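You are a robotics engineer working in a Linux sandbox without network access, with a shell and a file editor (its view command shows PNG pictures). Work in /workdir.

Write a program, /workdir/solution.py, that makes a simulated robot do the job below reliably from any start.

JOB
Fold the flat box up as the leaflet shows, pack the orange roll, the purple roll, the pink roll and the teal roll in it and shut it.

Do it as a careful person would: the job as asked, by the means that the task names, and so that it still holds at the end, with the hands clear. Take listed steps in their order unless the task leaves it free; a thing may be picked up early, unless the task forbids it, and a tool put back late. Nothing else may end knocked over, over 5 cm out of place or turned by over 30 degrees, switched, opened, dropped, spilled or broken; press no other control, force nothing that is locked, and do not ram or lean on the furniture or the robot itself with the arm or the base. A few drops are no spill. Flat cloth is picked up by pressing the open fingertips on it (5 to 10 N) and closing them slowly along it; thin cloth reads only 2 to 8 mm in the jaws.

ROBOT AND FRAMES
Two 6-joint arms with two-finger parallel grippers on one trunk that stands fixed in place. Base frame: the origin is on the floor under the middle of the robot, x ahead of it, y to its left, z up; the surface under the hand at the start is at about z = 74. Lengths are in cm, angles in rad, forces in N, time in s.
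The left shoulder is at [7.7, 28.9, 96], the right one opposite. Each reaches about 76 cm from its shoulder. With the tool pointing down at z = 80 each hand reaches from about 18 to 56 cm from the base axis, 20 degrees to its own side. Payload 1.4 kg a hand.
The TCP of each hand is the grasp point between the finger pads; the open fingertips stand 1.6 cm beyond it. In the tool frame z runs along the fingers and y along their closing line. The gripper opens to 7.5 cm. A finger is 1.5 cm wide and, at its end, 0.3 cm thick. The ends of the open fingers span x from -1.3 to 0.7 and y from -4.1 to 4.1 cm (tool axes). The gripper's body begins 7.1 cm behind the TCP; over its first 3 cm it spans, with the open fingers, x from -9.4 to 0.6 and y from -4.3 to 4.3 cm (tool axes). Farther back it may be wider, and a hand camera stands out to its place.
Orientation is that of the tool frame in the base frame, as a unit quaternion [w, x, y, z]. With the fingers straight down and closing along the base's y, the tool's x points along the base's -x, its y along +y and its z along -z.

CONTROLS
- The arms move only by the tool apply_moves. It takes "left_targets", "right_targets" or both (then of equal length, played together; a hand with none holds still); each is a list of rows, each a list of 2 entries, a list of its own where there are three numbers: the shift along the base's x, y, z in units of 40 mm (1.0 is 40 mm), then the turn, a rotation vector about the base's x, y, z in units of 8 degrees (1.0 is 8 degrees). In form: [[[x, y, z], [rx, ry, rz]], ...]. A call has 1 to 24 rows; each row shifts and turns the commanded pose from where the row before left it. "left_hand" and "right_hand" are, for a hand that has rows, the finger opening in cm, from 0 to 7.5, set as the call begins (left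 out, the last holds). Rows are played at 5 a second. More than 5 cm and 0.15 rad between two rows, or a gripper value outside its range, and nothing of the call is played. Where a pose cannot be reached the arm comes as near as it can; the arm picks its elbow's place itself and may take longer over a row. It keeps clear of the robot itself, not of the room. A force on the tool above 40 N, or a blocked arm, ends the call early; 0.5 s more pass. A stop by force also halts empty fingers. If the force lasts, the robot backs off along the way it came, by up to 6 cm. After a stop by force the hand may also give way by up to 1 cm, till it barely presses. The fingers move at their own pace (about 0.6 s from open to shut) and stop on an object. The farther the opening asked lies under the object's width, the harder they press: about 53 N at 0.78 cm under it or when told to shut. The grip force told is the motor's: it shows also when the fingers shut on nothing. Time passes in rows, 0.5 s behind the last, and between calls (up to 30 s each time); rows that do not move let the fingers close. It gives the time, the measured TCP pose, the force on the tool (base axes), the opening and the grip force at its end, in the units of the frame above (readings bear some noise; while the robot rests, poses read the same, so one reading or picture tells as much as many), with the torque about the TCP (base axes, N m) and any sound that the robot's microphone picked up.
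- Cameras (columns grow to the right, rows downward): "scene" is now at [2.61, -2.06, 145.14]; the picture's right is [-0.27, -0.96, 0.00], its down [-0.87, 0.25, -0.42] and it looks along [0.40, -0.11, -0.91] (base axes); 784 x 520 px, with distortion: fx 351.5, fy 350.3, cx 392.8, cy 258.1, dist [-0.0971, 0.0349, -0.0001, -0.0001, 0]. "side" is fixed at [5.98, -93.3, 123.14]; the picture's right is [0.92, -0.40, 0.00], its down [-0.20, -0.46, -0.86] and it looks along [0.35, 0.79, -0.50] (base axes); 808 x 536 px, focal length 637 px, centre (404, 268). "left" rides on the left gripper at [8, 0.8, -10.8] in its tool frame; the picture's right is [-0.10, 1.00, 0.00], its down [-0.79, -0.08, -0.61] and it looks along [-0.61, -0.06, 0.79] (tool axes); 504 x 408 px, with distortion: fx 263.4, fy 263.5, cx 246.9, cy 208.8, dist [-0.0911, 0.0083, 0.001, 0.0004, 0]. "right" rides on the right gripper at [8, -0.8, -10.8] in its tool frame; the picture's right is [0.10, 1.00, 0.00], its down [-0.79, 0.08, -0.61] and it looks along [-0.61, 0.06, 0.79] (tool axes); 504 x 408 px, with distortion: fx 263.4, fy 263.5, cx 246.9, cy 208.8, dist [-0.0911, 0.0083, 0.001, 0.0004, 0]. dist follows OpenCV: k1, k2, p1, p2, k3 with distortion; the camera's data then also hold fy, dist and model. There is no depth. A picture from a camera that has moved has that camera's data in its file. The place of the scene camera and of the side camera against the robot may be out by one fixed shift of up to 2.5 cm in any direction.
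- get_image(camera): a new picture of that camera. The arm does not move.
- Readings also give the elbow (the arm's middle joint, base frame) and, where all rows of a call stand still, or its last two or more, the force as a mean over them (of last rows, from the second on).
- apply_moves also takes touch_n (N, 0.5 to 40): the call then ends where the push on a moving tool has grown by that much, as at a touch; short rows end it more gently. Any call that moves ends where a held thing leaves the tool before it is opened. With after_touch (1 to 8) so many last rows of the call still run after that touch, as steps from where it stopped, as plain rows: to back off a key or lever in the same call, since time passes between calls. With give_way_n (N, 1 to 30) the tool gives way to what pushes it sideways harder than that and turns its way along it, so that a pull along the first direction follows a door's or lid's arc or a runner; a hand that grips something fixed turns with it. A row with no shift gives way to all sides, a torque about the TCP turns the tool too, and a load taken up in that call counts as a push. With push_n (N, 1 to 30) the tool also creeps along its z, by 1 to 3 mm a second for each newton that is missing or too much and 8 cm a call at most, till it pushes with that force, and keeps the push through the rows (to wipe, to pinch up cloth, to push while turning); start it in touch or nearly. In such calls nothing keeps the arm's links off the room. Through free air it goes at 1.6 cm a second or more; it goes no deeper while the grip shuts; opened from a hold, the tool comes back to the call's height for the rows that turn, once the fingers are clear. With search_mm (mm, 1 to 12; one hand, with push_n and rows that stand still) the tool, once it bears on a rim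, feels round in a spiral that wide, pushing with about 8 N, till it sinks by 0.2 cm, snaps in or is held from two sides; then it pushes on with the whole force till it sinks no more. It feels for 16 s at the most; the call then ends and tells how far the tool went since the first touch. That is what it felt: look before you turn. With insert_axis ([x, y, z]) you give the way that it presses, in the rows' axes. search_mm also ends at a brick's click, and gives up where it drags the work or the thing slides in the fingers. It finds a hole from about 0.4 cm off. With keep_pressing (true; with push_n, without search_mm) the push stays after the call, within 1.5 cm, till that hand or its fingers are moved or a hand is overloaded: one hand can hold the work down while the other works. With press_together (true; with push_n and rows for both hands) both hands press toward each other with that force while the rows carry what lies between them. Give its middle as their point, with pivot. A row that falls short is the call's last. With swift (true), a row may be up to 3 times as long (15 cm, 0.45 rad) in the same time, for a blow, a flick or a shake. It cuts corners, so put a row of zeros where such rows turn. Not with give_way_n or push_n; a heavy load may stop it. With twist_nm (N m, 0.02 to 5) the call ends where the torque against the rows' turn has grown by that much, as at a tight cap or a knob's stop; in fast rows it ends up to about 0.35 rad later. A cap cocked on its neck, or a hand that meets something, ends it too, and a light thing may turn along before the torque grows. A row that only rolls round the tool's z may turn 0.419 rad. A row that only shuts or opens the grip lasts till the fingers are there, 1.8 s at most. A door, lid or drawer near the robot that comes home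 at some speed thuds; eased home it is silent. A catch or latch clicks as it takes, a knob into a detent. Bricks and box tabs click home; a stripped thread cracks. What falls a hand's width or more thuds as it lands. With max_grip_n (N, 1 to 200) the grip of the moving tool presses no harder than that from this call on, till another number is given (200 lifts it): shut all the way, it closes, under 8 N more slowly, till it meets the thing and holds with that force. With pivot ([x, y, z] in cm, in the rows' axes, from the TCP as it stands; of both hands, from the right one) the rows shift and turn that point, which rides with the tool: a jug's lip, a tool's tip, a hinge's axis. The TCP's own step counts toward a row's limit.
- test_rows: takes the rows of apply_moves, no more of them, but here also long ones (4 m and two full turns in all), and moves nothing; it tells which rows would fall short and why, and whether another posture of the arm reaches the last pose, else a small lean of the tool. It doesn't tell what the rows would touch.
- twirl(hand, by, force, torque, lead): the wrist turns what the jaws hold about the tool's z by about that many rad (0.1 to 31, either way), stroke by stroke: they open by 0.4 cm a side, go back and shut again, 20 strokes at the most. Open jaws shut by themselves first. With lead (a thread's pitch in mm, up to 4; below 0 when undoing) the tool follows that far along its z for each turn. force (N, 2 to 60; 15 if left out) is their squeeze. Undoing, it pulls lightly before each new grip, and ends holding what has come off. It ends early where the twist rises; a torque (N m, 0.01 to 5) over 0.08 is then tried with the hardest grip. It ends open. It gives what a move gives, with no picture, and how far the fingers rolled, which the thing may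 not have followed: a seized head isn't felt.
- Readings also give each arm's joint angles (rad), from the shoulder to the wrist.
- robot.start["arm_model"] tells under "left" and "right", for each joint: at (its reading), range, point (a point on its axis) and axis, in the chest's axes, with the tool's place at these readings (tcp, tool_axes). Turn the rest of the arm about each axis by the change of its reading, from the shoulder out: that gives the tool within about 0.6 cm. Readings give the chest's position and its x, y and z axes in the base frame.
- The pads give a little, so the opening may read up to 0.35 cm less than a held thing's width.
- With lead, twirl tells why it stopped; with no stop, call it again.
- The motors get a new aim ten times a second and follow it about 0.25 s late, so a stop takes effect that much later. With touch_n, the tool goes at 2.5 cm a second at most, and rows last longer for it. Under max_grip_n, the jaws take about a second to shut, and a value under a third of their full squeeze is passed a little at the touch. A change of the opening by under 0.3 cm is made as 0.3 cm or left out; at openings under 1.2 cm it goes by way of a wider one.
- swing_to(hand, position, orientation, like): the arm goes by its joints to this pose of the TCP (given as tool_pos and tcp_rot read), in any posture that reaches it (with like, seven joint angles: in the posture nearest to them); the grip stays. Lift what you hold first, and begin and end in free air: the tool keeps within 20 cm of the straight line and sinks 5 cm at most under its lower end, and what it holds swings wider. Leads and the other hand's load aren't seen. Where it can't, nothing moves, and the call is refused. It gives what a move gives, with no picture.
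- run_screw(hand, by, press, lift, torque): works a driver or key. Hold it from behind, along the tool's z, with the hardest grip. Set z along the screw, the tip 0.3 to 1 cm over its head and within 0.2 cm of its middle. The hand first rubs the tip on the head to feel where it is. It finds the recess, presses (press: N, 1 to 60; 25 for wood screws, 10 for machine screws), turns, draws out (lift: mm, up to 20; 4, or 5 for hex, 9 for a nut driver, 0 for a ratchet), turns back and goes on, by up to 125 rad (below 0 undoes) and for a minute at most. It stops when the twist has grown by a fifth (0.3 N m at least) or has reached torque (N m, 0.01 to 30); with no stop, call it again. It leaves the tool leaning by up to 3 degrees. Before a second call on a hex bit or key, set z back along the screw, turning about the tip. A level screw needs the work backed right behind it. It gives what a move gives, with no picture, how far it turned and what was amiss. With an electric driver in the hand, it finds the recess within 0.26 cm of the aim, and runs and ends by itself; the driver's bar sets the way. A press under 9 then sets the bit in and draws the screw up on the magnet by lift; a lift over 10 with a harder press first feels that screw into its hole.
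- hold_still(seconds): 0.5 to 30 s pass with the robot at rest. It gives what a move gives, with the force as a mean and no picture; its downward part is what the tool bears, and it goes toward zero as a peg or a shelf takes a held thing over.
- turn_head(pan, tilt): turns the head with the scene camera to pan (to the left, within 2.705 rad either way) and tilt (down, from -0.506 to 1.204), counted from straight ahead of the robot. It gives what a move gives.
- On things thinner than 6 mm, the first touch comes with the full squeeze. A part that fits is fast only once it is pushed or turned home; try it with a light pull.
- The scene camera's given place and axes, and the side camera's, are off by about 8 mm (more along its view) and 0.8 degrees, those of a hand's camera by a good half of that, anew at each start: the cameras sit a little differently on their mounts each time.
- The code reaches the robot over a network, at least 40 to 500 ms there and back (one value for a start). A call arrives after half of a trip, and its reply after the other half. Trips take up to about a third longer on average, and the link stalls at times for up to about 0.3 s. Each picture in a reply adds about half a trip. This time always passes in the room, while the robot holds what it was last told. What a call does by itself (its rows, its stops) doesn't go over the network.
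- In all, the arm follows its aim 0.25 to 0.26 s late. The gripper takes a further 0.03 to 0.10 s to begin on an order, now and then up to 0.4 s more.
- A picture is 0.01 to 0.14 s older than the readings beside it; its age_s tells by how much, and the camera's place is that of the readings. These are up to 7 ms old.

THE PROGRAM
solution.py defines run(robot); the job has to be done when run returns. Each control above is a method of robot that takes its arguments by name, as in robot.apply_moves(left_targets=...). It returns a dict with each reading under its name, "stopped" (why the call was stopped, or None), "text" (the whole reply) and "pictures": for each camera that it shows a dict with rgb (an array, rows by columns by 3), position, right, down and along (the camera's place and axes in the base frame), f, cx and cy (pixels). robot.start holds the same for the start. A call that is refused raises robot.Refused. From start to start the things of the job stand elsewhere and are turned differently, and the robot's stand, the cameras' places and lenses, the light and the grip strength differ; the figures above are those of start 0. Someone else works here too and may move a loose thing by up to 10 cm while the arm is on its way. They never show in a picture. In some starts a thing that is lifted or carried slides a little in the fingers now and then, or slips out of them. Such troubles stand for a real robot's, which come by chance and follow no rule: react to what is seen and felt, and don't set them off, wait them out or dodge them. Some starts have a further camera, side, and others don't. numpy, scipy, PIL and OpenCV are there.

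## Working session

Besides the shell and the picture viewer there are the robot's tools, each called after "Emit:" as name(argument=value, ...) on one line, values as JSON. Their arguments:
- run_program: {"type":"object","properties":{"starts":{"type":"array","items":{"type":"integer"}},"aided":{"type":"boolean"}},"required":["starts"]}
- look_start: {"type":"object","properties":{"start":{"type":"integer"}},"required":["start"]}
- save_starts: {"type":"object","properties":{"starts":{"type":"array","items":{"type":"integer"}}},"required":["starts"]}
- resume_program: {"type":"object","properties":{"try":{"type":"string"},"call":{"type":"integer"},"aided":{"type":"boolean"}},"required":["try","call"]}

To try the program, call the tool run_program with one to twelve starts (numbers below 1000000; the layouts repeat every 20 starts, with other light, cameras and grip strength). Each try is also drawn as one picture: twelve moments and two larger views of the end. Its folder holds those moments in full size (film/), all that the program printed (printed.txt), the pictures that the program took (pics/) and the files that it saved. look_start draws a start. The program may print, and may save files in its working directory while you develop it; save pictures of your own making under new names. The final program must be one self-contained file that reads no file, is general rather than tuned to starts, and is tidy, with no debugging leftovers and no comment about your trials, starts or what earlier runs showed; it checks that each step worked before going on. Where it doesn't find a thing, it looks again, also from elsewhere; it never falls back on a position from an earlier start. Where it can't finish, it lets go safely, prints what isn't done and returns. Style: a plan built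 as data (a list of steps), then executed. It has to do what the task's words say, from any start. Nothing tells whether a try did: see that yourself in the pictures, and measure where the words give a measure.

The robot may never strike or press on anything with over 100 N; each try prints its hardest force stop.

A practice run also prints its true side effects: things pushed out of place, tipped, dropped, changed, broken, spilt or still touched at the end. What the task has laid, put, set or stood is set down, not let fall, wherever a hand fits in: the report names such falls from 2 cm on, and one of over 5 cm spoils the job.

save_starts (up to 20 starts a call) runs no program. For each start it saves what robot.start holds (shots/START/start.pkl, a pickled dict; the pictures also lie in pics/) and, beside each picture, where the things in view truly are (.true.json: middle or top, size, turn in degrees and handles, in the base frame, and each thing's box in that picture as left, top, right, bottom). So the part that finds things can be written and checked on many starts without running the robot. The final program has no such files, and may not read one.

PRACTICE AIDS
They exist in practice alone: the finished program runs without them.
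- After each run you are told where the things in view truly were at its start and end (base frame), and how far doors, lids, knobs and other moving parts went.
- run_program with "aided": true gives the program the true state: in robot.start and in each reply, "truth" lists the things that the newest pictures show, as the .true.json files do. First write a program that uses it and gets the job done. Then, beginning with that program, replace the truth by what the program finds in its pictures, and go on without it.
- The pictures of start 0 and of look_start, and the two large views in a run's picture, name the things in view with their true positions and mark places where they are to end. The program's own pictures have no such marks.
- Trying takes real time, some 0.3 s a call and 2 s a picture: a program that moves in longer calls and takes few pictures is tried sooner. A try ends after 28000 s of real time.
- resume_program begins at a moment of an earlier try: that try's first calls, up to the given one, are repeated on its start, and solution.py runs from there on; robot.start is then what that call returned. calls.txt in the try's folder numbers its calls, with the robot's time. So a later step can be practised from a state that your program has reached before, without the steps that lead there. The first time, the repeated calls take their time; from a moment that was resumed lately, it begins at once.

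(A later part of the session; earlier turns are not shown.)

```bash
cd /workdir && wc -l src/*.py && cat src/h_lid.py
```

```text
   287 src/a_geom.py
   241 src/b_vision.py
    78 src/b_where.py
   393 src/c_robot.py
    43 src/d_fold.py
   329 src/e_roll.py
   135 src/f_twist.py
   257 src/g_front.py
   101 src/g_pack.py
   229 src/h_lid.py
   136 src/i_slide.py
   283 src/j_plan.py
  2512 total


# ---------------------------------------------------------------- the back wall and the lid
# The lid has no catch. The flap is creased only so far that it still springs against the inner wall, which holds the lid.

LID_CREASE, FLAP_CREASE = -12.58, -28.85
SPRUNG_LID, AJAR, TUCKING = 40, 60, 70
CAGE, LOOSE, TUCK_DEPTH = 5, 6, 2    # the jaws' opening round the lid's corner and as they leave it, and the depth of the front fingertip
STYLES = [(lean, flip) for lean in range(-40, 41, 10) for flip in (1, -1)]
RAISED, SHUT = {"back wall": 22, "lid": 1, "flap": 50}, {"back wall": 87, "lid": 94, "flap": 85}
FLAP_OVER, FLAP_REST = vec(100), vec(58)


def flap_grip(cut):
    """The roll with which the flap's edge is taken, and how deep."""
    roll = np.clip(cut.rests[0] - 40, -25, 0)
    return roll, pinch_depth(cut, roll)


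def lid_lifting(cut, depth, most, back=0):
    """The poses of a hand that holds the flap, as the back wall rises to the angle most."""
    box, pose = cut.robot.box, cut.pinch(FLAP_REST, FLAP_REST[0] - 90, depth, back)[0]
    return [carried(pose, box, box.folded({"back wall": wall, "lid": min(wall / 2, 12)}), "lid") for wall in np.arange(0, most + 1, 7.)]


def plan_back(robot):
    cuts = [cut for cut in sections(robot, ["flap"]) if cut.arm.name == "right"]
    roll, depth = flap_grip(cuts[0])

    def rate(cut):
        poses = [cut.pinch(cut.rests, roll, depth, back)[0] for back in (6, 0)] + [cut.pinch(FLAP_OVER, FLAP_OVER[0] - 90, depth)[0]]
        rooms = [cut.room(poses + lid_lifting(cut, depth, 63, back), 3, also=family("back wall")) for back in (0, 4)]
        cut.most = 7 * (np.argmax(np.r_[np.min(rooms, 0), -1] < 0) - 4)
        return cut.most - abs(cut.lean) / 4 - abs(cut.along)

    _, cut = best_of(cuts, rate)
    for most in range(cut.most, 42, -7):
        poses = lid_lifting(cut, depth, most)[::-2] + lid_lifting(cut, depth, most - 28, 4)[-1:]
        hold = base_hold(robot, cut.arm, poses, 8, (1, 4))
        if hold is not None:
            return (most - 35) / 20, (cut, most, hold)
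    return 0, None


def raise_back(robot):
    """Pinch the flap's raised edge, crease the flap, and stand the lid and the back wall up by it."""
    cut, most, hold = planned(robot, plan_back)
    arm, (roll, depth) = cut.arm, flap_grip(cut)
    note("back", arm.name, cut.along, cut.lean, cut.flip, most, round(depth, 1))
    brace(robot, robot.other(arm), hold, 8)
    take_edge(robot, cut, roll, depth, vec(90 + roll), 3)
    over = steer(robot, cut, vec(90 + roll), FLAP_OVER, depth, 3, wait=2)
    steer(robot, cut, over, FLAP_REST, depth, 0)
    path, away = lid_lifting(cut, depth, most), lid_lifting(cut, depth, most, 4)
    for i in range(0, len(path), 4):
        robot.move(arm, *path[i:i + 4], swing=4, wait=1)
    wall = springs_back_to(most) - 5
    back = int(wall / 7)
    robot.move(arm, *path[:back - 1:-1], swing=4, wait=1)
    robot.move(arm, grip=3, wait=3)
    robot.move(arm, away[back], step=1.2)
    robot.box = robot.box.folded({"flap": 50, "back wall": wall - 3, "lid": 1})
    let_go(robot)
    return arm


def on_lid(box, wall, lid, along, roll, lean, flip, gap=0):
    """The open hand behind the lid with its front fingertip along from the lid's crease, and the load that closes the lid."""
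    box = box.folded({"back wall": wall, "lid": lid})
    gap += max(0, (WIDTH["lid"] - along) * np.tan(np.radians(110 - wall - lid - roll)))
    tip = box.on("lid", (0, LID_CREASE - along, -HALF - gap))
    pose = placed(tip, tool(box.R[:, 1], roll, lean, flip), (.55 * np.sign(lean * flip), flip * (WIDE / 2 + HALF), TIP))
    return pose, wrench(box.turns[NAMES.index("lid")][:, 2] * 18 / along * (wall > 85), tip - pose[0])


def astride_back(lid):
    """The wall's and the lid's angles, the front fingertip's place and the roll, with the rear fingertip on the back wall."""
    alongs = np.arange(4, 9, .02)
    spans = vec(.2, 1.4) + alongs[:, None] * heading(90 - lid) + HALF * heading(180 - lid)
    i = np.abs(np.linalg.norm(spans, axis=1) - WIDE - HALF).argmin()
    return 90, lid, alongs[i], np.degrees(np.arctan2(spans[i, 1], spans[i, 0]))


def on_corner(box, lid, flap, depth, lean, flip, gap=0, opening=CAGE):
    """The hand round the lid's front corner: one fingertip on the lid, the other against the flap, depth lower down."""
    tilt = np.degrees(np.arcsin(depth / opening))
    down = (depth - HALF + HALF * cos(flap)) / sin(flap)
    past = max(down - WIDTH["flap"], 0)
    out = (down - past) * cos(flap) + HALF * sin(flap) - past * sin(flap) * sin(tilt) / cos(tilt)
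    tip = box.folded({"lid": lid + 90 - box.angles["back wall"]}).on("lid", (0, FLAP_CREASE - out - gap, depth - HALF))
    return placed(tip, tool(-box.R[:, 1], tilt + lid - 90, lean, flip), (.55 * np.sign(lean * flip), -flip * opening / 2, TIP))


def sweep(box, style):
    """The poses and loads of the hand that stands the back wall up and brings the lid down, from clear of the lid on."""
    wall, lid, forward = box.angles["back wall"], box.angles["lid"], box.R[:, 1]
    if lid > SPRUNG_LID:        # a lid that has been down gives way too easily, so the rear finger has to push the wall
        (p, R), _ = on_lid(box, *astride_back(45), *style)
        path = [((p - back * forward, R), wrench(max(5 - 2 * back, 0) * forward)) for back in (7, 4, 2, 1, 0)]
    else:
        first = min(lid, 10)
        stages = [(a, first, np.interp(a + first, (15, 45), (15.2, 14)), 35) for a in np.linspace(min(wall, 60) - 5, 88, 7)]
        stages += [(90, a, np.interp(a, (12, 50), (14, 5.5)), 33) for a in np.linspace(first + 6, 52, 8)]
        stages = [stage for stage in stages if stage[0] + stage[1] > wall + lid - 20]
        (p, R), _ = on_lid(box, *stages[0], *style, .5)
        p = p + UP * max(0, TABLE + 1 - (p + R @ vec(0, -style[1] * WIDE / 2, TIP))[2])
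        path = [((p, R), np.zeros(6))] + [on_lid(box, *stage, *style) for stage in stages[1:]]
    p, R = path[0][0]
    return [((p - 5 * R[:, 2], R), np.zeros(6))] + path + [on_lid(box, *astride_back(AJAR), *style)]


def tucking_poses(box, style):
    ready = on_corner(box, AJAR + 2, box.angles["flap"], 2.5, *style, .6)
    stages = (TUCKING, 55, 1.6), (TUCKING, 115, TUCK_DEPTH), (85, 120, TUCK_DEPTH), (90, 90, -.1)
    return [lifted(ready, 2.5)] + [on_corner(box, *stage, *style) for stage in stages]


def plan_tuck(robot, backer):
    """The style of the left hand that tucks the flap in, while the right arm is at the joints backer."""
    arm, shut = robot.arms["left"], robot.box.folded({"back wall": 90, "lid": 90})

    def rate(style):
        poses = tucking_poses(robot.box.folded({"back wall": 90}), style)
        room = min(merit(robot, arm, poses, CAGE, box=shut, other=False), merit(robot, arm, poses[:4], CAGE, box=shut, other=backer[None]) + .3)
        return min(room, 1) * (1.8 - abs(style[0]) / 50)

    return best_of(STYLES, rate)


def plan_lid(robot):
    """The styles of the hands that sweep the lid down and tuck the flap in, and the pose in which the left one stops the box."""
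    arm, helper, box = robot.arms["right"], robot.arms["left"], robot.box
    shape = box if box.angles["lid"] > SPRUNG_LID else box.folded(RAISED)

    def poses(style):
        return [pose for pose, _ in sweep(box, style)]

    def rate(style):
        return min(1, merit(robot, arm, poses(style), box=shape, other=False)) * (1.8 - abs(style[0]) / 50)

    rating, style = best_of(STYLES, rate)
    if rating <= 0:
        return 0, None
    q, later = joints_of(arm, poses(style)[::-3]), [box.folded({"back wall": 90, "lid": a}) for a in (45, AJAR, AJAR + 8)]
    other_rating, other_style = plan_tuck(robot, q[0])
    stop = brace_pose(robot, helper, [(x, 9.5, 2.6) for x in (0, -3, 3)], q, 0, later) if other_rating > 0 else None
    return min(rating, other_rating) * (stop is not None), (style, other_style, stop)


def lower_lid(robot, style, stop):
    """With the left hand as a stop before the box, the right one stands the back wall up and brings the lid most of the way down."""
    arm, helper = robot.arms["right"], robot.arms["left"]
    note("shut", style, ((stop[0] + TIP * stop[1][:, 2] - robot.box.origin) @ robot.box.R).round(1), (stop[1][:, 2] @ robot.box.R).round(1))
    before = stop[0] + 1.5 * robot.box.R[:, 1], stop[1]
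    robot.make_way(helper, [stop, lifted(stop, 6)])
    robot.travel(helper, lifted(before, 5), 0)
    robot.move(helper, before, stop, step=1, wait=1)
    wall, lid = (robot.box.angles[name] for name in ("back wall", "lid"))
    if wall + lid < 60:
        robot.travel(arm, placed(robot.box.at((0, -26, 19)), tool(robot.box.R[:, 1], 25, *style)), WIDE)
        robot.look(arm.name, {"back wall": (wall - 20, wall + 15), "lid": (lid - 12, lid + 12)})
    path = sweep(robot.box, style)
    robot.travel(arm, path[0][0], WIDE)
    for pose, load in path[1:]:
        robot.move(arm, pose, load=load, step=.8, wait=1)
    forward = robot.box.R[:, 1]
    robot.move(arm, load=load + wrench(4 * forward), wait=4)
    gap = np.clip((arm.now[0] - pose[0] + TIP * (arm.now[1] - pose[1])[:, 2]) @ forward, .5, 2.2)
    robot.move(arm, (pose[0] + gap * forward, pose[1]), load=load + wrench(forward), wait=3)
    robot.box = Box(robot.box.place + (gap - .5) * forward, {**robot.box.angles, "back wall": 90, "lid": AJAR + 2})
    robot.move(helper, lifted(before, 1), (before[0] + robot.box.R @ vec(0, 2, 4), stop[1]), step=1)


def tuck_flap(robot, style):
    """The left hand pushes the flap under the lid and lowers it in behind the inner wall, while the right one backs the box."""
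    backer, arm = robot.arms["right"], robot.arms["left"]
    flap, forward = min(robot.box.angles["flap"], 55), robot.box.R[:, 1]
    robot.move(arm, lifted(on_corner(robot.box, max(robot.box.angles["lid"], AJAR - 3), flap, 2.3, *style, .6), .5), step=.8, wait=1)
    robot.settle(arm, .35, 2)
    backing = backer.pose(backer.goal)[1] @ vec(0, 0, TIP) - forward * WIDE / 2

    def go(lid, flap, depth, gap, push, press, opening=CAGE):
        """How far above its aim the rear fingertip stays."""
        trace(round(lid), round(flap), depth, round(push, 1), round(press, 1))
        goal, rear = on_corner(robot.box, lid, flap, depth, *style, gap, opening), vec(0, style[1] * opening / 2, TIP)
        inward, down = robot.box.folded({"lid": lid}).turns[NAMES.index("lid")].T[1:]
        loads = {"left": wrench(push * inward, goal[1] @ (rear * vec(1, -1, 1))) + wrench(press * down, goal[1] @ rear),
                 "right": wrench(.7 * push * forward, backing)}
        paths = {"left": np.linspace(arm.goal, arm.joints(*goal), 5)[1:], "right": [backer.goal]}
        robot.play(paths, {"left": opening} if abs(arm.opening - opening) > .4 else None, loads, wait=1)
        return (arm.now[0] - goal[0] + (arm.now[1] - goal[1]) @ rear)[2]

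    press, stages = 0, [(flap, 1.6, .6, 0), (flap + 15, 1.8, 0, 1.5), (85, TUCK_DEPTH, -.2, 3.2)]
    for push, beyond in ((5.3, .55), (6.8, .9), (8.3, 1.3)):
        for stage in stages + [(100, TUCK_DEPTH, -beyond, force) for force in (push - .8, push)]:
            press = np.clip(press + np.clip(1.5 * go(TUCKING, *stage, press), -1, 1), -4, 3)
        for lid, more in ((76, 1), (81, 2), (85, 3.5)):
            tucked = go(lid, 100, TUCK_DEPTH, -beyond, push, press + more) < .5
        if tucked:
            go(86, 85, 1, .3, 0, max(press, 0) + 3, LOOSE)
            for force in (6, 9, 1):
                go(88, 90, -.1, 0, 0, force, LOOSE)
            break
        stages = []     # the flap's edge stands on the wall top, so it has to be pushed further under
        go(77, 100, TUCK_DEPTH, -beyond, push, press)
    else:
        go(TUCKING, flap, 1.6, .6, 0, 0, LOOSE)
    robot.rise(arm, 7)
    robot.box = robot.box.folded({"lid": 88, "flap": 86} if tucked else {"lid": TUCKING, "flap": flap})
    return tucked


def shut_lid(robot):
    arm = robot.arms["left"]
    sweeping, style, stop = planned(robot, plan_lid)
    lower_lid(robot, sweeping, stop)
    tucked = False
    for tries in itertools.count():
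        robot.travel(arm, tucking_poses(robot.box, style)[0], CAGE)
        robot.look(arm.name, {"lid": (AJAR - 15, 92), "flap": (40, 90)}, 1)
        check(robot, f"tuck {style}")
        if tucked and robot.box.angles["back wall"] + robot.box.angles["lid"] > 165:
            break
        if tries == 3:
            raise Failed("the flap does not go in")
        tucked = tuck_flap(robot, style)
    robot.move(robot.arms["right"], wait=2)
    robot.rise(robot.arms["right"], 8)
    robot.box = robot.box.folded(SHUT)
```

```bash
cd /workdir && cat src/g_front.py && cat src/j_plan.py
```

```text
# ---------------------------------------------------------------- rolling the front wall over the ears

FRONT = ["front wall", "wall top", "inner wall"]
WALL_TOP = 4.22

# The outer finger holds the front wall while the inner one comes over it. Each row: the wall's angle, how far up it
# the outer fingertip is, the hand's roll, its opening, and the outward force and the torque that it exerts.
UNDER = vec(17, 3.1, -45, WIDE, 0, 0)
LIFTING = np.array([(47, 3.0, -49, WIDE, -4, 20), (66, 3.0, -54, WIDE, -5, 20), (85, 2.9, -58, WIDE, -5.5, 20),
                    (88, 2.7, -66, 6.6, -4, 14), (89, 2.7, -66, 5.8, -4, 14), (90, 2.7, -66, 5.0, -4, 14), (90, 2.7, -64, 4.3, -4, 14)])
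ROLLING = np.array([(90, 2.7, -52, 3.7, -3, 12), (89, 2.7, -38, 3.5, -2, 12), (88, 2.7, -26, 3.4, -1, 12),
                    (88, 2.7, -16, 3.2, 0, 10), (88, 2.2, -5, 3.0, 0, 8)])
CLOSING = np.array([(89, height, 0, opening, -1, 8) for height, opening in ((2, 2.9), (1.7, 2.5), (1.5, 2.1), (1.5, 1.7), (1.5, 1.35))])
SHEARING = np.array([(90, 1.5, roll, 1 + roll / 30, -1, 8 + 5 * roll) for roll in (0, 4, 8, 12)])

LOCKED = dict.fromkeys(FRONT + ["far side", "near side", "far front ear", "near front ear"], 89)
# The three creases as the edge is taken, once the wall top is creased, and with the front wall raised.
CLOSED, EASED, LIFTED = vec(6, 47, 12), vec(12, 60, 3), vec(52, 48, 0)


def front_shape(*angles):
    return dict(zip(FRONT, angles))


def front_bend(box):
    return box.angles["wall top"] + box.angles["inner wall"]


def base_hold(robot, arm, poses, press, ys):
    """Where the other hand can press the base down, out of the way of these poses; None if nowhere."""
    holds = (brace_pose(robot, robot.other(arm), [(x, y) for x in (0, -3, 3)], joints_of(arm, poses), press) for y in ys)
    return next((hold for hold in holds if hold is not None), None)


def hold_base(robot, pose):
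    brace(robot, robot.arms["right"], pose, 20, .15 * robot.box.R[:, 1])


def front_cuts(robot):
    return [cut for cut in sections(robot, FRONT) if cut.arm.name == "left"]


def curled(roll):
    return vec(9, roll + 71, 10)


def front_grip(cut):
    """The roll with which the inner wall's edge is taken, how deep, and the creases' angles once it is held."""
    roll = np.clip(cut.rests.sum() - 90, -25, 15)
    closed = CLOSED if cut.rests[0] < 10 else cut.rests + vec(0, 90 + roll - cut.rests.sum(), 0)
    return closed.sum() - 90, pinch_depth(cut, closed.sum() - 90), closed


def plan_raise(robot):
    rolls, cuts = np.arange(10, 31, 5), front_cuts(robot)
    first, depth, closed = front_grip(cuts[0])

    def pose(cut, angles, back=0):
        return cut.pinch(angles, angles.sum() - 90, depth, back)[0]

    def rate(cut):
        poses = [cut.pinch(cut.rests, first, depth, back)[0] for back in (6, 0)] + [pose(cut, LIFTED)]
        rooms = np.minimum.accumulate(cut.room(poses + [pose(cut, curled(roll)) for roll in rolls], 4, 0, NAMES))[3:]
        cut.most = rolls[rooms > 0].max(initial=0)
        return cut.most and (cut.most + 15 - abs(cut.lean) / 3 - abs(cut.along)) / 32

    rating, cut = best_of(cuts, rate)
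    lifting = [pose(cut, EASED), pose(cut, LIFTED), pose(cut, LIFTED, 5)]
    curling = [pose(cut, closed, 7), pose(cut, curled(cut.most))]
    if rating <= 0:
        return 0, None
    holds = [base_hold(robot, cut.arm, curling + lifting, 20, (0, -2))] * 2
    if holds[0] is None:        # held far back, the base would rise with the front wall
        holds = base_hold(robot, cut.arm, curling + lifting[:1], 20, (-2, -4, -6)), base_hold(robot, cut.arm, lifting, 20, (0, -2, -4))
    return rating * all(hold is not None for hold in holds), (cut, holds)


def raise_front(robot):
    """Pinch the inner wall's lifted edge, crease the wall top by it, and then the front wall."""
    let_go(robot)
    cut, holds = planned(robot, plan_raise)
    arm, over, (first, depth, closed) = cut.arm, curled(cut.most), front_grip(cut)
    note("raise", arm.name, cut.along, cut.lean, cut.flip, cut.most, round(depth, 1))
    hold_base(robot, holds[0])
    take_edge(robot, cut, first, depth, closed, 2)
    robot.box = robot.box.folded(front_shape(*closed))

    def bend(angles, force, twist):
        """How much higher than planned the hand stays."""
        goal = cut.pinch(angles, angles.sum() - 90, depth)[0]
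        if arm.margin(arm.joints(*goal)) <= 0:
            return 0
        trace(angles.round(), np.round(force, 1))
        robot.move(arm, goal, step=.5, swing=5, load=cut.load(goal, cut.corners(angles)[1], force, twist), wait=2)
        return arm.now[0][2] - goal[0][2]

    push, high = 4, 0
    for angles in *np.linspace(closed, over, 6), over, over:
        high = bend(angles, (-4, -push), 20)
        push = np.clip(push + np.clip(max(6 - arm.felt[2], 3 * high), -1, 2), 3, 14)
    depth += np.clip(-high - .3, 0, 1.2)      # the front wall lay on the table, so a low hand holds the card that much deeper
    if holds[1] is not holds[0]:
        bend(EASED, (0, 0), 5)
        hold_base(robot, holds[1])
    bend(EASED, (0, 3), 5)
    for angles in np.linspace(EASED, LIFTED, 4)[1:]:
        bend(angles, 4.8 * heading(angles[0] + 90), 0)
    rests = springs_back_to(np.maximum(over, LIFTED))
    bend(rests, (0, 0), 0)
    robot.move(arm, grip=4, wait=3)
    robot.box = robot.box.folded(front_shape(*rests))
    with contextlib.suppress(Stopped):
        robot.move(arm, cut.pinch(rests, rests.sum() - 90, depth, 5)[0], step=1.2)


def on_front(cut, angle, height, roll, opening, *_, back=0):
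    """The hand with its outer finger against the front wall."""
    tip = height * heading(angle) + HALF * heading(angle - 90)
    corner = (WIDTH["front wall"] + .2) * heading(angle) + HALF * heading(angle - 90)
    tip = tip + heading(roll) * max(0, (corner - tip) @ heading(roll))
    return cut.pose(tip, roll, opening / 2, back)


def plan_roll(robot):
    def poses(cut):
        return [on_front(cut, *UNDER, back=6)] + [on_front(cut, *stage) for stage in (UNDER, *LIFTING, *ROLLING, *SHEARING[::3])]

    def rate(cut):
        room = cut.room(poses(cut), 5, 8, NAMES).min()
        return (room > 0) * (min(room, 1) + 2 - abs(cut.lean) / 20 - abs(cut.along) / 5) / 1.8

    rating, cut = best_of(front_cuts(robot), rate)
    hold = base_hold(robot, cut.arm, poses(cut)[::3] + poses(cut)[-1:], 20, (0, -2, -4, -6)) if rating > 0 else None
    return rating * (hold is not None), (cut, hold)


def face_front(robot):
    """Bring the left hand before the front wall and measure how that stands."""
    cut, hold = planned(robot, plan_roll)
    note("roll", cut.arm.name, cut.along, cut.lean, cut.flip)
    hold_base(robot, hold)
    robot.travel(cut.arm, on_front(cut, *UNDER, back=6), WIDE)
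    guesses = [robot.box.folded(front_shape(wall, 50, inner)) for wall in (8, 25, 48) for inner in (3, 38)]
    robot.look("left", {"front wall": (0, 62), "inner wall": (-30, 70)}, guesses=guesses)
    bend = front_bend(robot.box)        # the wall top is too narrow to tell its two creases apart
    robot.box = robot.box.folded({"wall top": min(bend - 4, 57), "inner wall": max(4, bend - 57)})
    check(robot, "front")
    cut.aim()
    return cut


def roll_front(robot, cut):
    """Raise the front wall with one finger, turn the inner wall down with the other and squeeze the tabs home."""
    arm = cut.arm
    robot.move(arm, on_front(cut, *UNDER), step=1, wait=1)
    robot.settle(arm, .25)
    robot.box = robot.box.folded(front_shape(50, 50, 40))
    effort, inward, push = 1, 0, 0

    def go(stage, **options):
        """Go to a stage, with the inward and the downward push; how far outward and upward of it the hand stays."""
        trace(stage, round(effort, 2), round(inward, 1), round(push, 1))
        goal = on_front(cut, *stage)
        force = effort * vec(stage[4], 6.7 * cos(stage[0])) - (1.5 * inward, push)
        load = cut.load(goal, (0, 0), force, effort * stage[5] + 5 * inward)
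        with contextlib.suppress(Stopped):
            robot.move(arm, goal, step=.5, swing=4, load=load, **{"grip": stage[3], "squeeze": 200, "wait": 1, **options})
        error = arm.now[0] - goal[0] + TIP * (arm.now[1] - goal[1])[:, 2]
        return vec(error @ cut.out, error[2])

    more = 0
    for stage in LIFTING[:2]:
        for _ in range(4):
            effort = .75 * max(crease_torque("front wall", stage[0], cut.rests[0]) / 20, 0) + more
            behind = go(stage) @ heading(stage[0] - 90)
            more = np.clip(more + .2 * behind, -.2, .7)
            if behind < .5:
                break
    effort = 1
    for stage in LIFTING[2:]:
        for _ in range(4):
            out, up = go(stage)
            astray = up - np.clip(up, -.8, .5)
            push = np.clip(push + np.clip(4 * astray, -1.5, 2.5), -8, 6)
            if out > .35:
                inward = min(inward + min(out, 1), 2)
            elif abs(astray) < .15:
                break
        if max(out, abs(up)) > 1.5:
            raise Failed("the front wall does not rise")
    push = max(push, 0)
    for stage in ROLLING:
        for _ in range(9 if stage[1] < 2.5 else 3):
            up = go(stage)[1]
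            if up < .3:
                break
            push = min(push + min(3 * up, 2.5), 22)
        if up > 1.8:
            break
    if up > .6:
        raise Failed("the inner wall does not go down")
    push, inward = push / 2 * (up > -1), 0
    for stage in CLOSING:
        for _ in range(3):
            up = go(stage)[1]
            push = np.clip(push + np.clip(2 * up, -2, 2), -2, 15 if stage[3] > 2.2 else 4)
            if up < .4:
                break
    push = min(push, 2)
    for squeeze in (22, 35, 48):
        go(SHEARING[0], grip=0, squeeze=squeeze, wait=5)
        if arm.opening < 1.15:
            break
    if arm.opening < .6:
        raise Failed("the fingers missed the inner wall")
    push = 4
    for stage in SHEARING:
        go(stage, grip=0, squeeze=22, wait=2)
    robot.move(arm, grip=3, load=arm.load * [1, 1, 1, 0, 0, 0], wait=3)
    robot.move(arm, wait=2)
    robot.rise(arm, 6)
    robot.box = robot.box.folded(LOCKED)


def on_wall_top(box, R):
    return placed(box.at((0, 8.2, WALL_TOP + .1)), R)


def plan_press(robot):
    def rate(option):
        arm, lean, R = option
        room = merit(robot, arm, [lifted(on_wall_top(robot.box, R), by) for by in (0, 5)], other=False, press=15)
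        return min(room, 1) * (1.5 - abs(lean) / 40 - .3 * (arm.name == "left"))

    return best_of([(arm, lean, tool(robot.box.R[:, 0], 0, lean, flip))
                    for arm in robot.arms.values() for lean in (0, -15, 15) for flip in (1, -1)], rate)


def press_home(robot):
    """Press on the wall top with both fingertips until the inner wall's tabs are home in their slots."""
    arm, _, R = planned(robot, plan_press)
    robot.make_way(arm, [lifted(on_wall_top(robot.box, R), by) for by in (0, 5)])
    robot.travel(arm, lifted(on_wall_top(robot.box, R), 5), WIDE)
    robot.look(arm.name)
    pose = on_wall_top(robot.box, R)
    robot.move(arm, lifted(pose, 1), wait=1)
    robot.settle(arm, .2)
    pose = lifted(pose, robot.land(arm, pose))
    with contextlib.suppress(Stopped):
        for force in (5, 10, 15, 20, 24, 28):
            robot.move(arm, pose, load=wrench(-UP * force, TIP * R[:, 2]), wait=1)
            if arm.felt[2] > 26 and robot.clicks >= 2 or np.linalg.norm(arm.told[0] - pose[0]) > 7.8:
                break
    robot.move(arm, wait=4)
    robot.rise(arm)


# ---------------------------------------------------------------- the steps

HEAD_POSES = (-.15, 1.08), (-.45, 1.0), (.15, 1.0), (-.15, .85)
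# Views of the blank for each hand: a place in box axes, and the hand's heading, roll and lean.
VIEWS = {"right": (((2, 0, 16), 0, 0, 0), ((0, -4, 8), 90, 15, 0), ((-2, -8, 8), -60, -20, 0), ((0, -18, 9), 0, 15, -20)),
         "left": (((0, 6, 14), -50, 0, -15), ((0, 8, 9), 0, -20, 0), ((0, 8, 9), -110, 15, -20))}
EARS = "far front ear", "near front ear", "far back ear", "near back ear"
FRONT_SHAPES = LOCKED, *(front_shape(*angles) for angles in ((52, 57, 40), (52, 35, 4), (28, 40, 5), (3, 25, 8)))
LID_SHAPES = RAISED, SHUT, *({**RAISED, "back wall": wall, "lid": lid} for wall, lid in ((50, 28), (54, 58), (85, 82)))
# Grips that lift an edge: the squeeze, and how far behind the crease the thumb stands at most. A flat edge meets only
# the fingertip's rim and needs a hard squeeze, under which the thumb soon slips; a raised one sticks to the pad.
FLAT_GRIPS = (25, 4), (20, .9), (20, 4), (25, .9), (13, 4)
CHAIN_GRIPS = (13, 4), (18, 4), (25, 4)         # the thumb must not get onto the narrow wall top
RAISED_GRIPS = (8, 4), (10, 4), (6, 4), (18, 4)
UNTOUCHED = (38.5, -17, -7)     # where the search for a good place begins


def clear_hands(robot):
    """Put back a roll that is held, let go of the box and park both hands."""
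    arm, grasp = robot.carrying or (None, None)
    if arm and holds_roll(arm):
        robot.travel(arm, lifted(grasp, OVER_WALLS))
        set_down(robot, arm, grasp)
    robot.carrying = None
    for arm in sorted(robot.arms.values(), key=lambda arm: arm is robot.bracing):
        if arm is robot.bracing:
            let_go(robot)
        elif robot.box and robot.clearance(arm, arm.goal, arm.opening, other=False) < 1.5:
            robot.move(arm, grip=WIDE if arm.opening > 4 else 3.5, squeeze=200, wait=4)
            p, R = arm.pose(arm.goal)
            if arm.margin(arm.joints(p - 4 * R[:, 2], R), 0) > 0:
                robot.move(arm, (p - 4 * R[:, 2], R), step=1)
            robot.rise(arm)
    for name in ("right", "left"):
        robot.park(robot.arms[name])


def see_box(robot, view):
    """Find the box in a scene picture, wherever it has got to and whatever has sprung back; the view, placed against it."""
    known = robot.box
    changes = known and (LID_SHAPES if known.angles["back wall"] > 10 else FRONT_SHAPES if front_bend(known) > 30 else None)
    shapes = [known.folded(change) for change in changes] if changes else [known]
    guesses = [box for box in [find_box(view, shape) for shape in shapes] + shapes if box]
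    if not guesses:
        raise Failed("the box cannot be seen")
    return robot.look("scene", slid=1.5, guesses=guesses, view=view)


def find_things(robot):
    """With the hands clear, find the box, the leaflet and the rolls; the head turns further if one is not seen."""
    clear_hands(robot)
    robot.rolls = {colour: place for colour, place in robot.rolls.items() if colour in robot.packed}
    for pan, tilt in HEAD_POSES:
        robot.take(robot.api.turn_head(pan=pan, tilt=tilt))
        try:
            view = see_box(robot, robot.view("scene"))
        except Failed as trouble:
            missing = str(trouble)
            continue
        see_packed(robot, view)
        robot.leaflet = robot.leaflet or find_leaflet(view)
        missing = [f"the {colour} roll" for colour in SPOTS if colour not in robot.rolls] + ["the leaflet"] * (not robot.leaflet)
        if not missing:
            return
        missing = " and ".join(missing) + " cannot be seen"
    raise Failed(missing)


def survey(robot):
    robot.leaflet = None
    find_things(robot)
    robot.tray, robot.brink = list(robot.rolls.values()), min(SURE_TABLE, robot.box.place[0] - 7)


def calibrate(robot, name):
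    """Look at the blank in several postures, which tells how far the arm's readings are off."""
    arm = robot.arms[name]

    def serves(pose):
        return merit(robot, arm, [pose]) > 1 and len(card_edges(arm.lens(pose), robot.box)[0]) > 110

    robot.park(robot.other(arm))
    for spot, angle, roll, lean in VIEWS[name]:
        poses = (placed(robot.box.at(spot + vec(x, y, 0)), tool(turn(UP, angle + swung) @ Y, roll, lean + more))
                 for x in (0, -4, 4) for y in (0, 5, 10) for swung in (0, -25, 25) for more in (0, -15, -30, -45, 15))
        for pose in itertools.islice(filter(serves, poses), 1):
            robot.travel(arm, pose, WIDE)
            robot.look(name, slid=0)
    robot.park(arm)
    robot.look("scene", slid=0)
    note("cal", name, np.degrees(arm.offset).round(1))


def panel_needs(robot, name):
    stages = (0, plan_thumb), (18, plan_curl), (75, plan_thumb)
    return [({name: angle}, planner, [name]) for angle, planner in stages if angle > robot.box.angles[name] - 30]


def lift_off(robot, chain):
    """Fold a chain of panels until its edge stays high enough to be pinched; where one grip slips, the next is tried."""
    flat, raised = itertools.cycle(CHAIN_GRIPS if len(chain) > 1 else FLAT_GRIPS), itertools.cycle(RAISED_GRIPS)
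    for _ in range(12):
        rest = sum(robot.box.angles[name] for name in chain)
        if rest >= PINCHED:
            return
        fold(robot, chain, *next(flat if rest < 2 else raised))
    raise Failed(f"the {chain[-1]} does not come off the table")


def vantage(robot, arm, name, shapes):
    """How sharply, and from which pose, a hand camera tells a crease's angle best, by edges that stand against the table."""
    box, parent = robot.box, PANELS[name][0]
    creases = [name] + [other for other in NAMES[1:] if other != name and box.angles[other]]
    known = np.diag(np.r_[1, 1, 1, .05, .05, .05, 20, np.full(len(creases) - 1, 4)] ** -2)
    middle = (2 * box.on(parent, OUTLINES[parent].mean(0)) + box.crease(name)[0]) / 3

    def sharpness(pose, shape):
        lens = arm.lens(pose)
        points, normals, owners = card_edges(lens, shape)
        if len(points) < 40:
            return 0
        bare = shape.cast(lens.eye, lens.rays(lens.project(points) + 7 * normals))[0] == 0
        J = edge_rates(lens, shape, points[bare], normals[bare], owners[bare], creases)
        return np.linalg.inv(J.T @ J / 9 + known)[6, 6] ** -.5

    def rate(pose):
        return merit(robot, arm, [pose], touching=()) > 1.5 and min(sharpness(pose, shape) for shape in shapes)

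    axes = [tool(turn(UP, angle) @ X, 0, lean) for angle in range(0, 360, 30) for lean in (-20, 0, 20, 40)]
    return best_of([placed(middle - far * R @ arm.camera[1][:, 2], R, arm.camera[0]) for R in axes for far in (23, 29)], rate)


def face(robot, arm, name, shapes):
    """Take a hand camera to where it tells these shapes of the box apart."""
    rating, pose = vantage(robot, arm, name, shapes)
    note(f"vantage {rating:.1f}")
    if not rating:
        raise Failed(f"no view of the {name}")
    robot.travel(arm, pose, WIDE)


def stand_up(robot, name, wished):
    """Fold a panel until it stays upright by itself; with each push a little less will do."""
    make_room(robot, panel_needs(robot, name), wished)
    for enough in (84, 83, 80, 78, 77, 76):
        lift_off(robot, [name])
        arm = curl(robot, [name]) if robot.box.angles[name] < 48 else flatten(robot, [name], 160)
        face(robot, arm, name, [robot.box.folded({name: robot.box.angles[name] + off}) for off in (-10, 8)])
        robot.look(arm.name, {name: (10, 106), **{ear: (-24, 4) for ear in family(name)[1:]}}, 1.5)
        check(robot, "measured")
        if robot.box.angles[name] >= enough:
            return
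    raise Failed(f"the {name} does not stay up")


def turn_ear(robot, name, least):
    make_room(robot, [({}, plan_ear, ear) for ear in EARS if robot.box.angles[ear] < 40], UNTOUCHED, .7)
    for _ in range(2):
        fold_ear(robot, name)
        if robot.box.angles[name] >= least:
            return
    raise Failed(f"the {name} does not stay in")


def ready_to_roll(box):
    return box.angles["front wall"] > 13 and front_bend(box) > 38


def lift_front(robot):
    """Crease the front wall and the wall top so far that the inner wall can be rolled in. Returns the hand's place for that."""
    for _ in range(4):
        if front_bend(robot.box) > 30:
            make_room(robot, [({}, plan_roll)], (37, -14, -15), .5)
            cut = face_front(robot)
            if ready_to_roll(robot.box):
                return cut
        let_go(robot)
        if front_bend(robot.box) < PINCHED and robot.box.angles["front wall"] < 12:
            make_room(robot, [({}, plan_thumb, FRONT[1:])], (38.5, -15, -10))
            lift_off(robot, FRONT[1:])
        make_room(robot, [({}, plan_raise), (front_shape(25, 45, 0), plan_roll)], (37, -14, -15), .7)
        raise_front(robot)
    raise Failed("the front wall does not stay up")


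def lock_front(robot):
    """Roll the inner wall in and press it home. Its tabs click as they go in, and without them the front wall springs back."""
    if robot.box.angles["front wall"] < 80:
        cut = lift_front(robot)
        robot.clicks = 0
        roll_front(robot, cut)
        find_things(robot)
        check(robot, "rolled")
    for _ in range(3):
        if robot.box.angles["front wall"] > 80:
            press_home(robot)
            find_things(robot)
            check(robot, "pressed")
        if robot.clicks >= 2:
            break
    if robot.box.angles["front wall"] < 80:
        raise Failed("the tabs do not go into their slots")


def last_needs(robot, angles):
    return [(angles, plan_lid)] + [(angles, plan_carry, colour) for colour in SPOTS if colour not in robot.packed]


def lift_back(robot):
    if robot.box.angles["back wall"] < 10:
        flap = [({}, plan_thumb, ["flap"])] if robot.box.angles["flap"] < PINCHED else []
        make_room(robot, flap + [({"flap": max(17, robot.box.angles["flap"])}, plan_back)] + last_needs(robot, RAISED), (37, -12, 0))
        lift_off(robot, ["flap"])
        arm = raise_back(robot)
        check(robot, "back")
        robot.look(arm.name, {"back wall": (0, 45), "flap": (20, 80)})
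    if robot.box.angles["back wall"] < 10:
        raise Failed("the back wall does not stay up")


def pack(robot, *colours):
    for colour in colours:
        for _ in range(3):
            if colour not in robot.packed and colour in robot.rolls:
                carry(robot, colour)
        if np.abs(robot.box.local(robot.rolls.get(colour, (0, 99)))).max() > 5.6:
            raise Failed(f"the {colour} roll is not seen in the box")
        robot.packed.add(colour)


def is_shut(box):
    return box.angles["back wall"] + box.angles["lid"] > 176


def close(robot):
    """Shut the lid, and see with the hands clear that it stays shut."""
    if not is_shut(robot.box):
        make_room(robot, [({}, plan_lid)], (35, -12, 0), .6)
        shut_lid(robot)
        find_things(robot)
        check(robot, "shut")
    if not is_shut(robot.box):
        raise Failed("the lid springs open")


PLAN = [
    ("find the blank, the rolls and the leaflet", survey),
    ("measure the right arm", calibrate, "right"),
    ("measure the left arm", calibrate, "left"),
    ("measure again where the things are", survey),
    ("fold the far side up", stand_up, "far side", UNTOUCHED),
    ("fold the near side up", stand_up, "near side", UNTOUCHED),
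    ("fold the far back ear in", turn_ear, "far back ear", 78),
    ("fold the far front ear in", turn_ear, "far front ear", 62),
    ("fold the near front ear in", turn_ear, "near front ear", 62),
    ("fold the near back ear in", turn_ear, "near back ear", 78),
    ("fold the front wall up", lift_front),
    ("roll the inner wall in and lock its tabs", lock_front),
    ("fold the far wing in", stand_up, "far wing", (39, -12, 0)),
    ("fold the near wing in", stand_up, "near wing", (39, -12, 0)),
    ("fold the flap in and the back wall up", lift_back),
    *((f"pack the {colour} roll", pack, colour) for colour in ("orange", "purple", "pink", "teal")),
    ("see that all rolls lie at their places", pack, *SPOTS),
    ("shut the lid", close),
]


def attempt(robot, text, action, *arguments):
    """Do a step; after a mishap, clear the hands, look round and try again. Tells whether it worked."""
    robot.wary = 0
    for again in range(7):
        try:
            if again and action is not survey:
                find_things(robot)
            action(robot, *arguments)
            return True
        except (Failed, robot.api.Refused) as trouble:
            print(f"Trying to {text}: {trouble}")
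            note("FAILED", trouble)
            check(robot, "failed")
    return False
```

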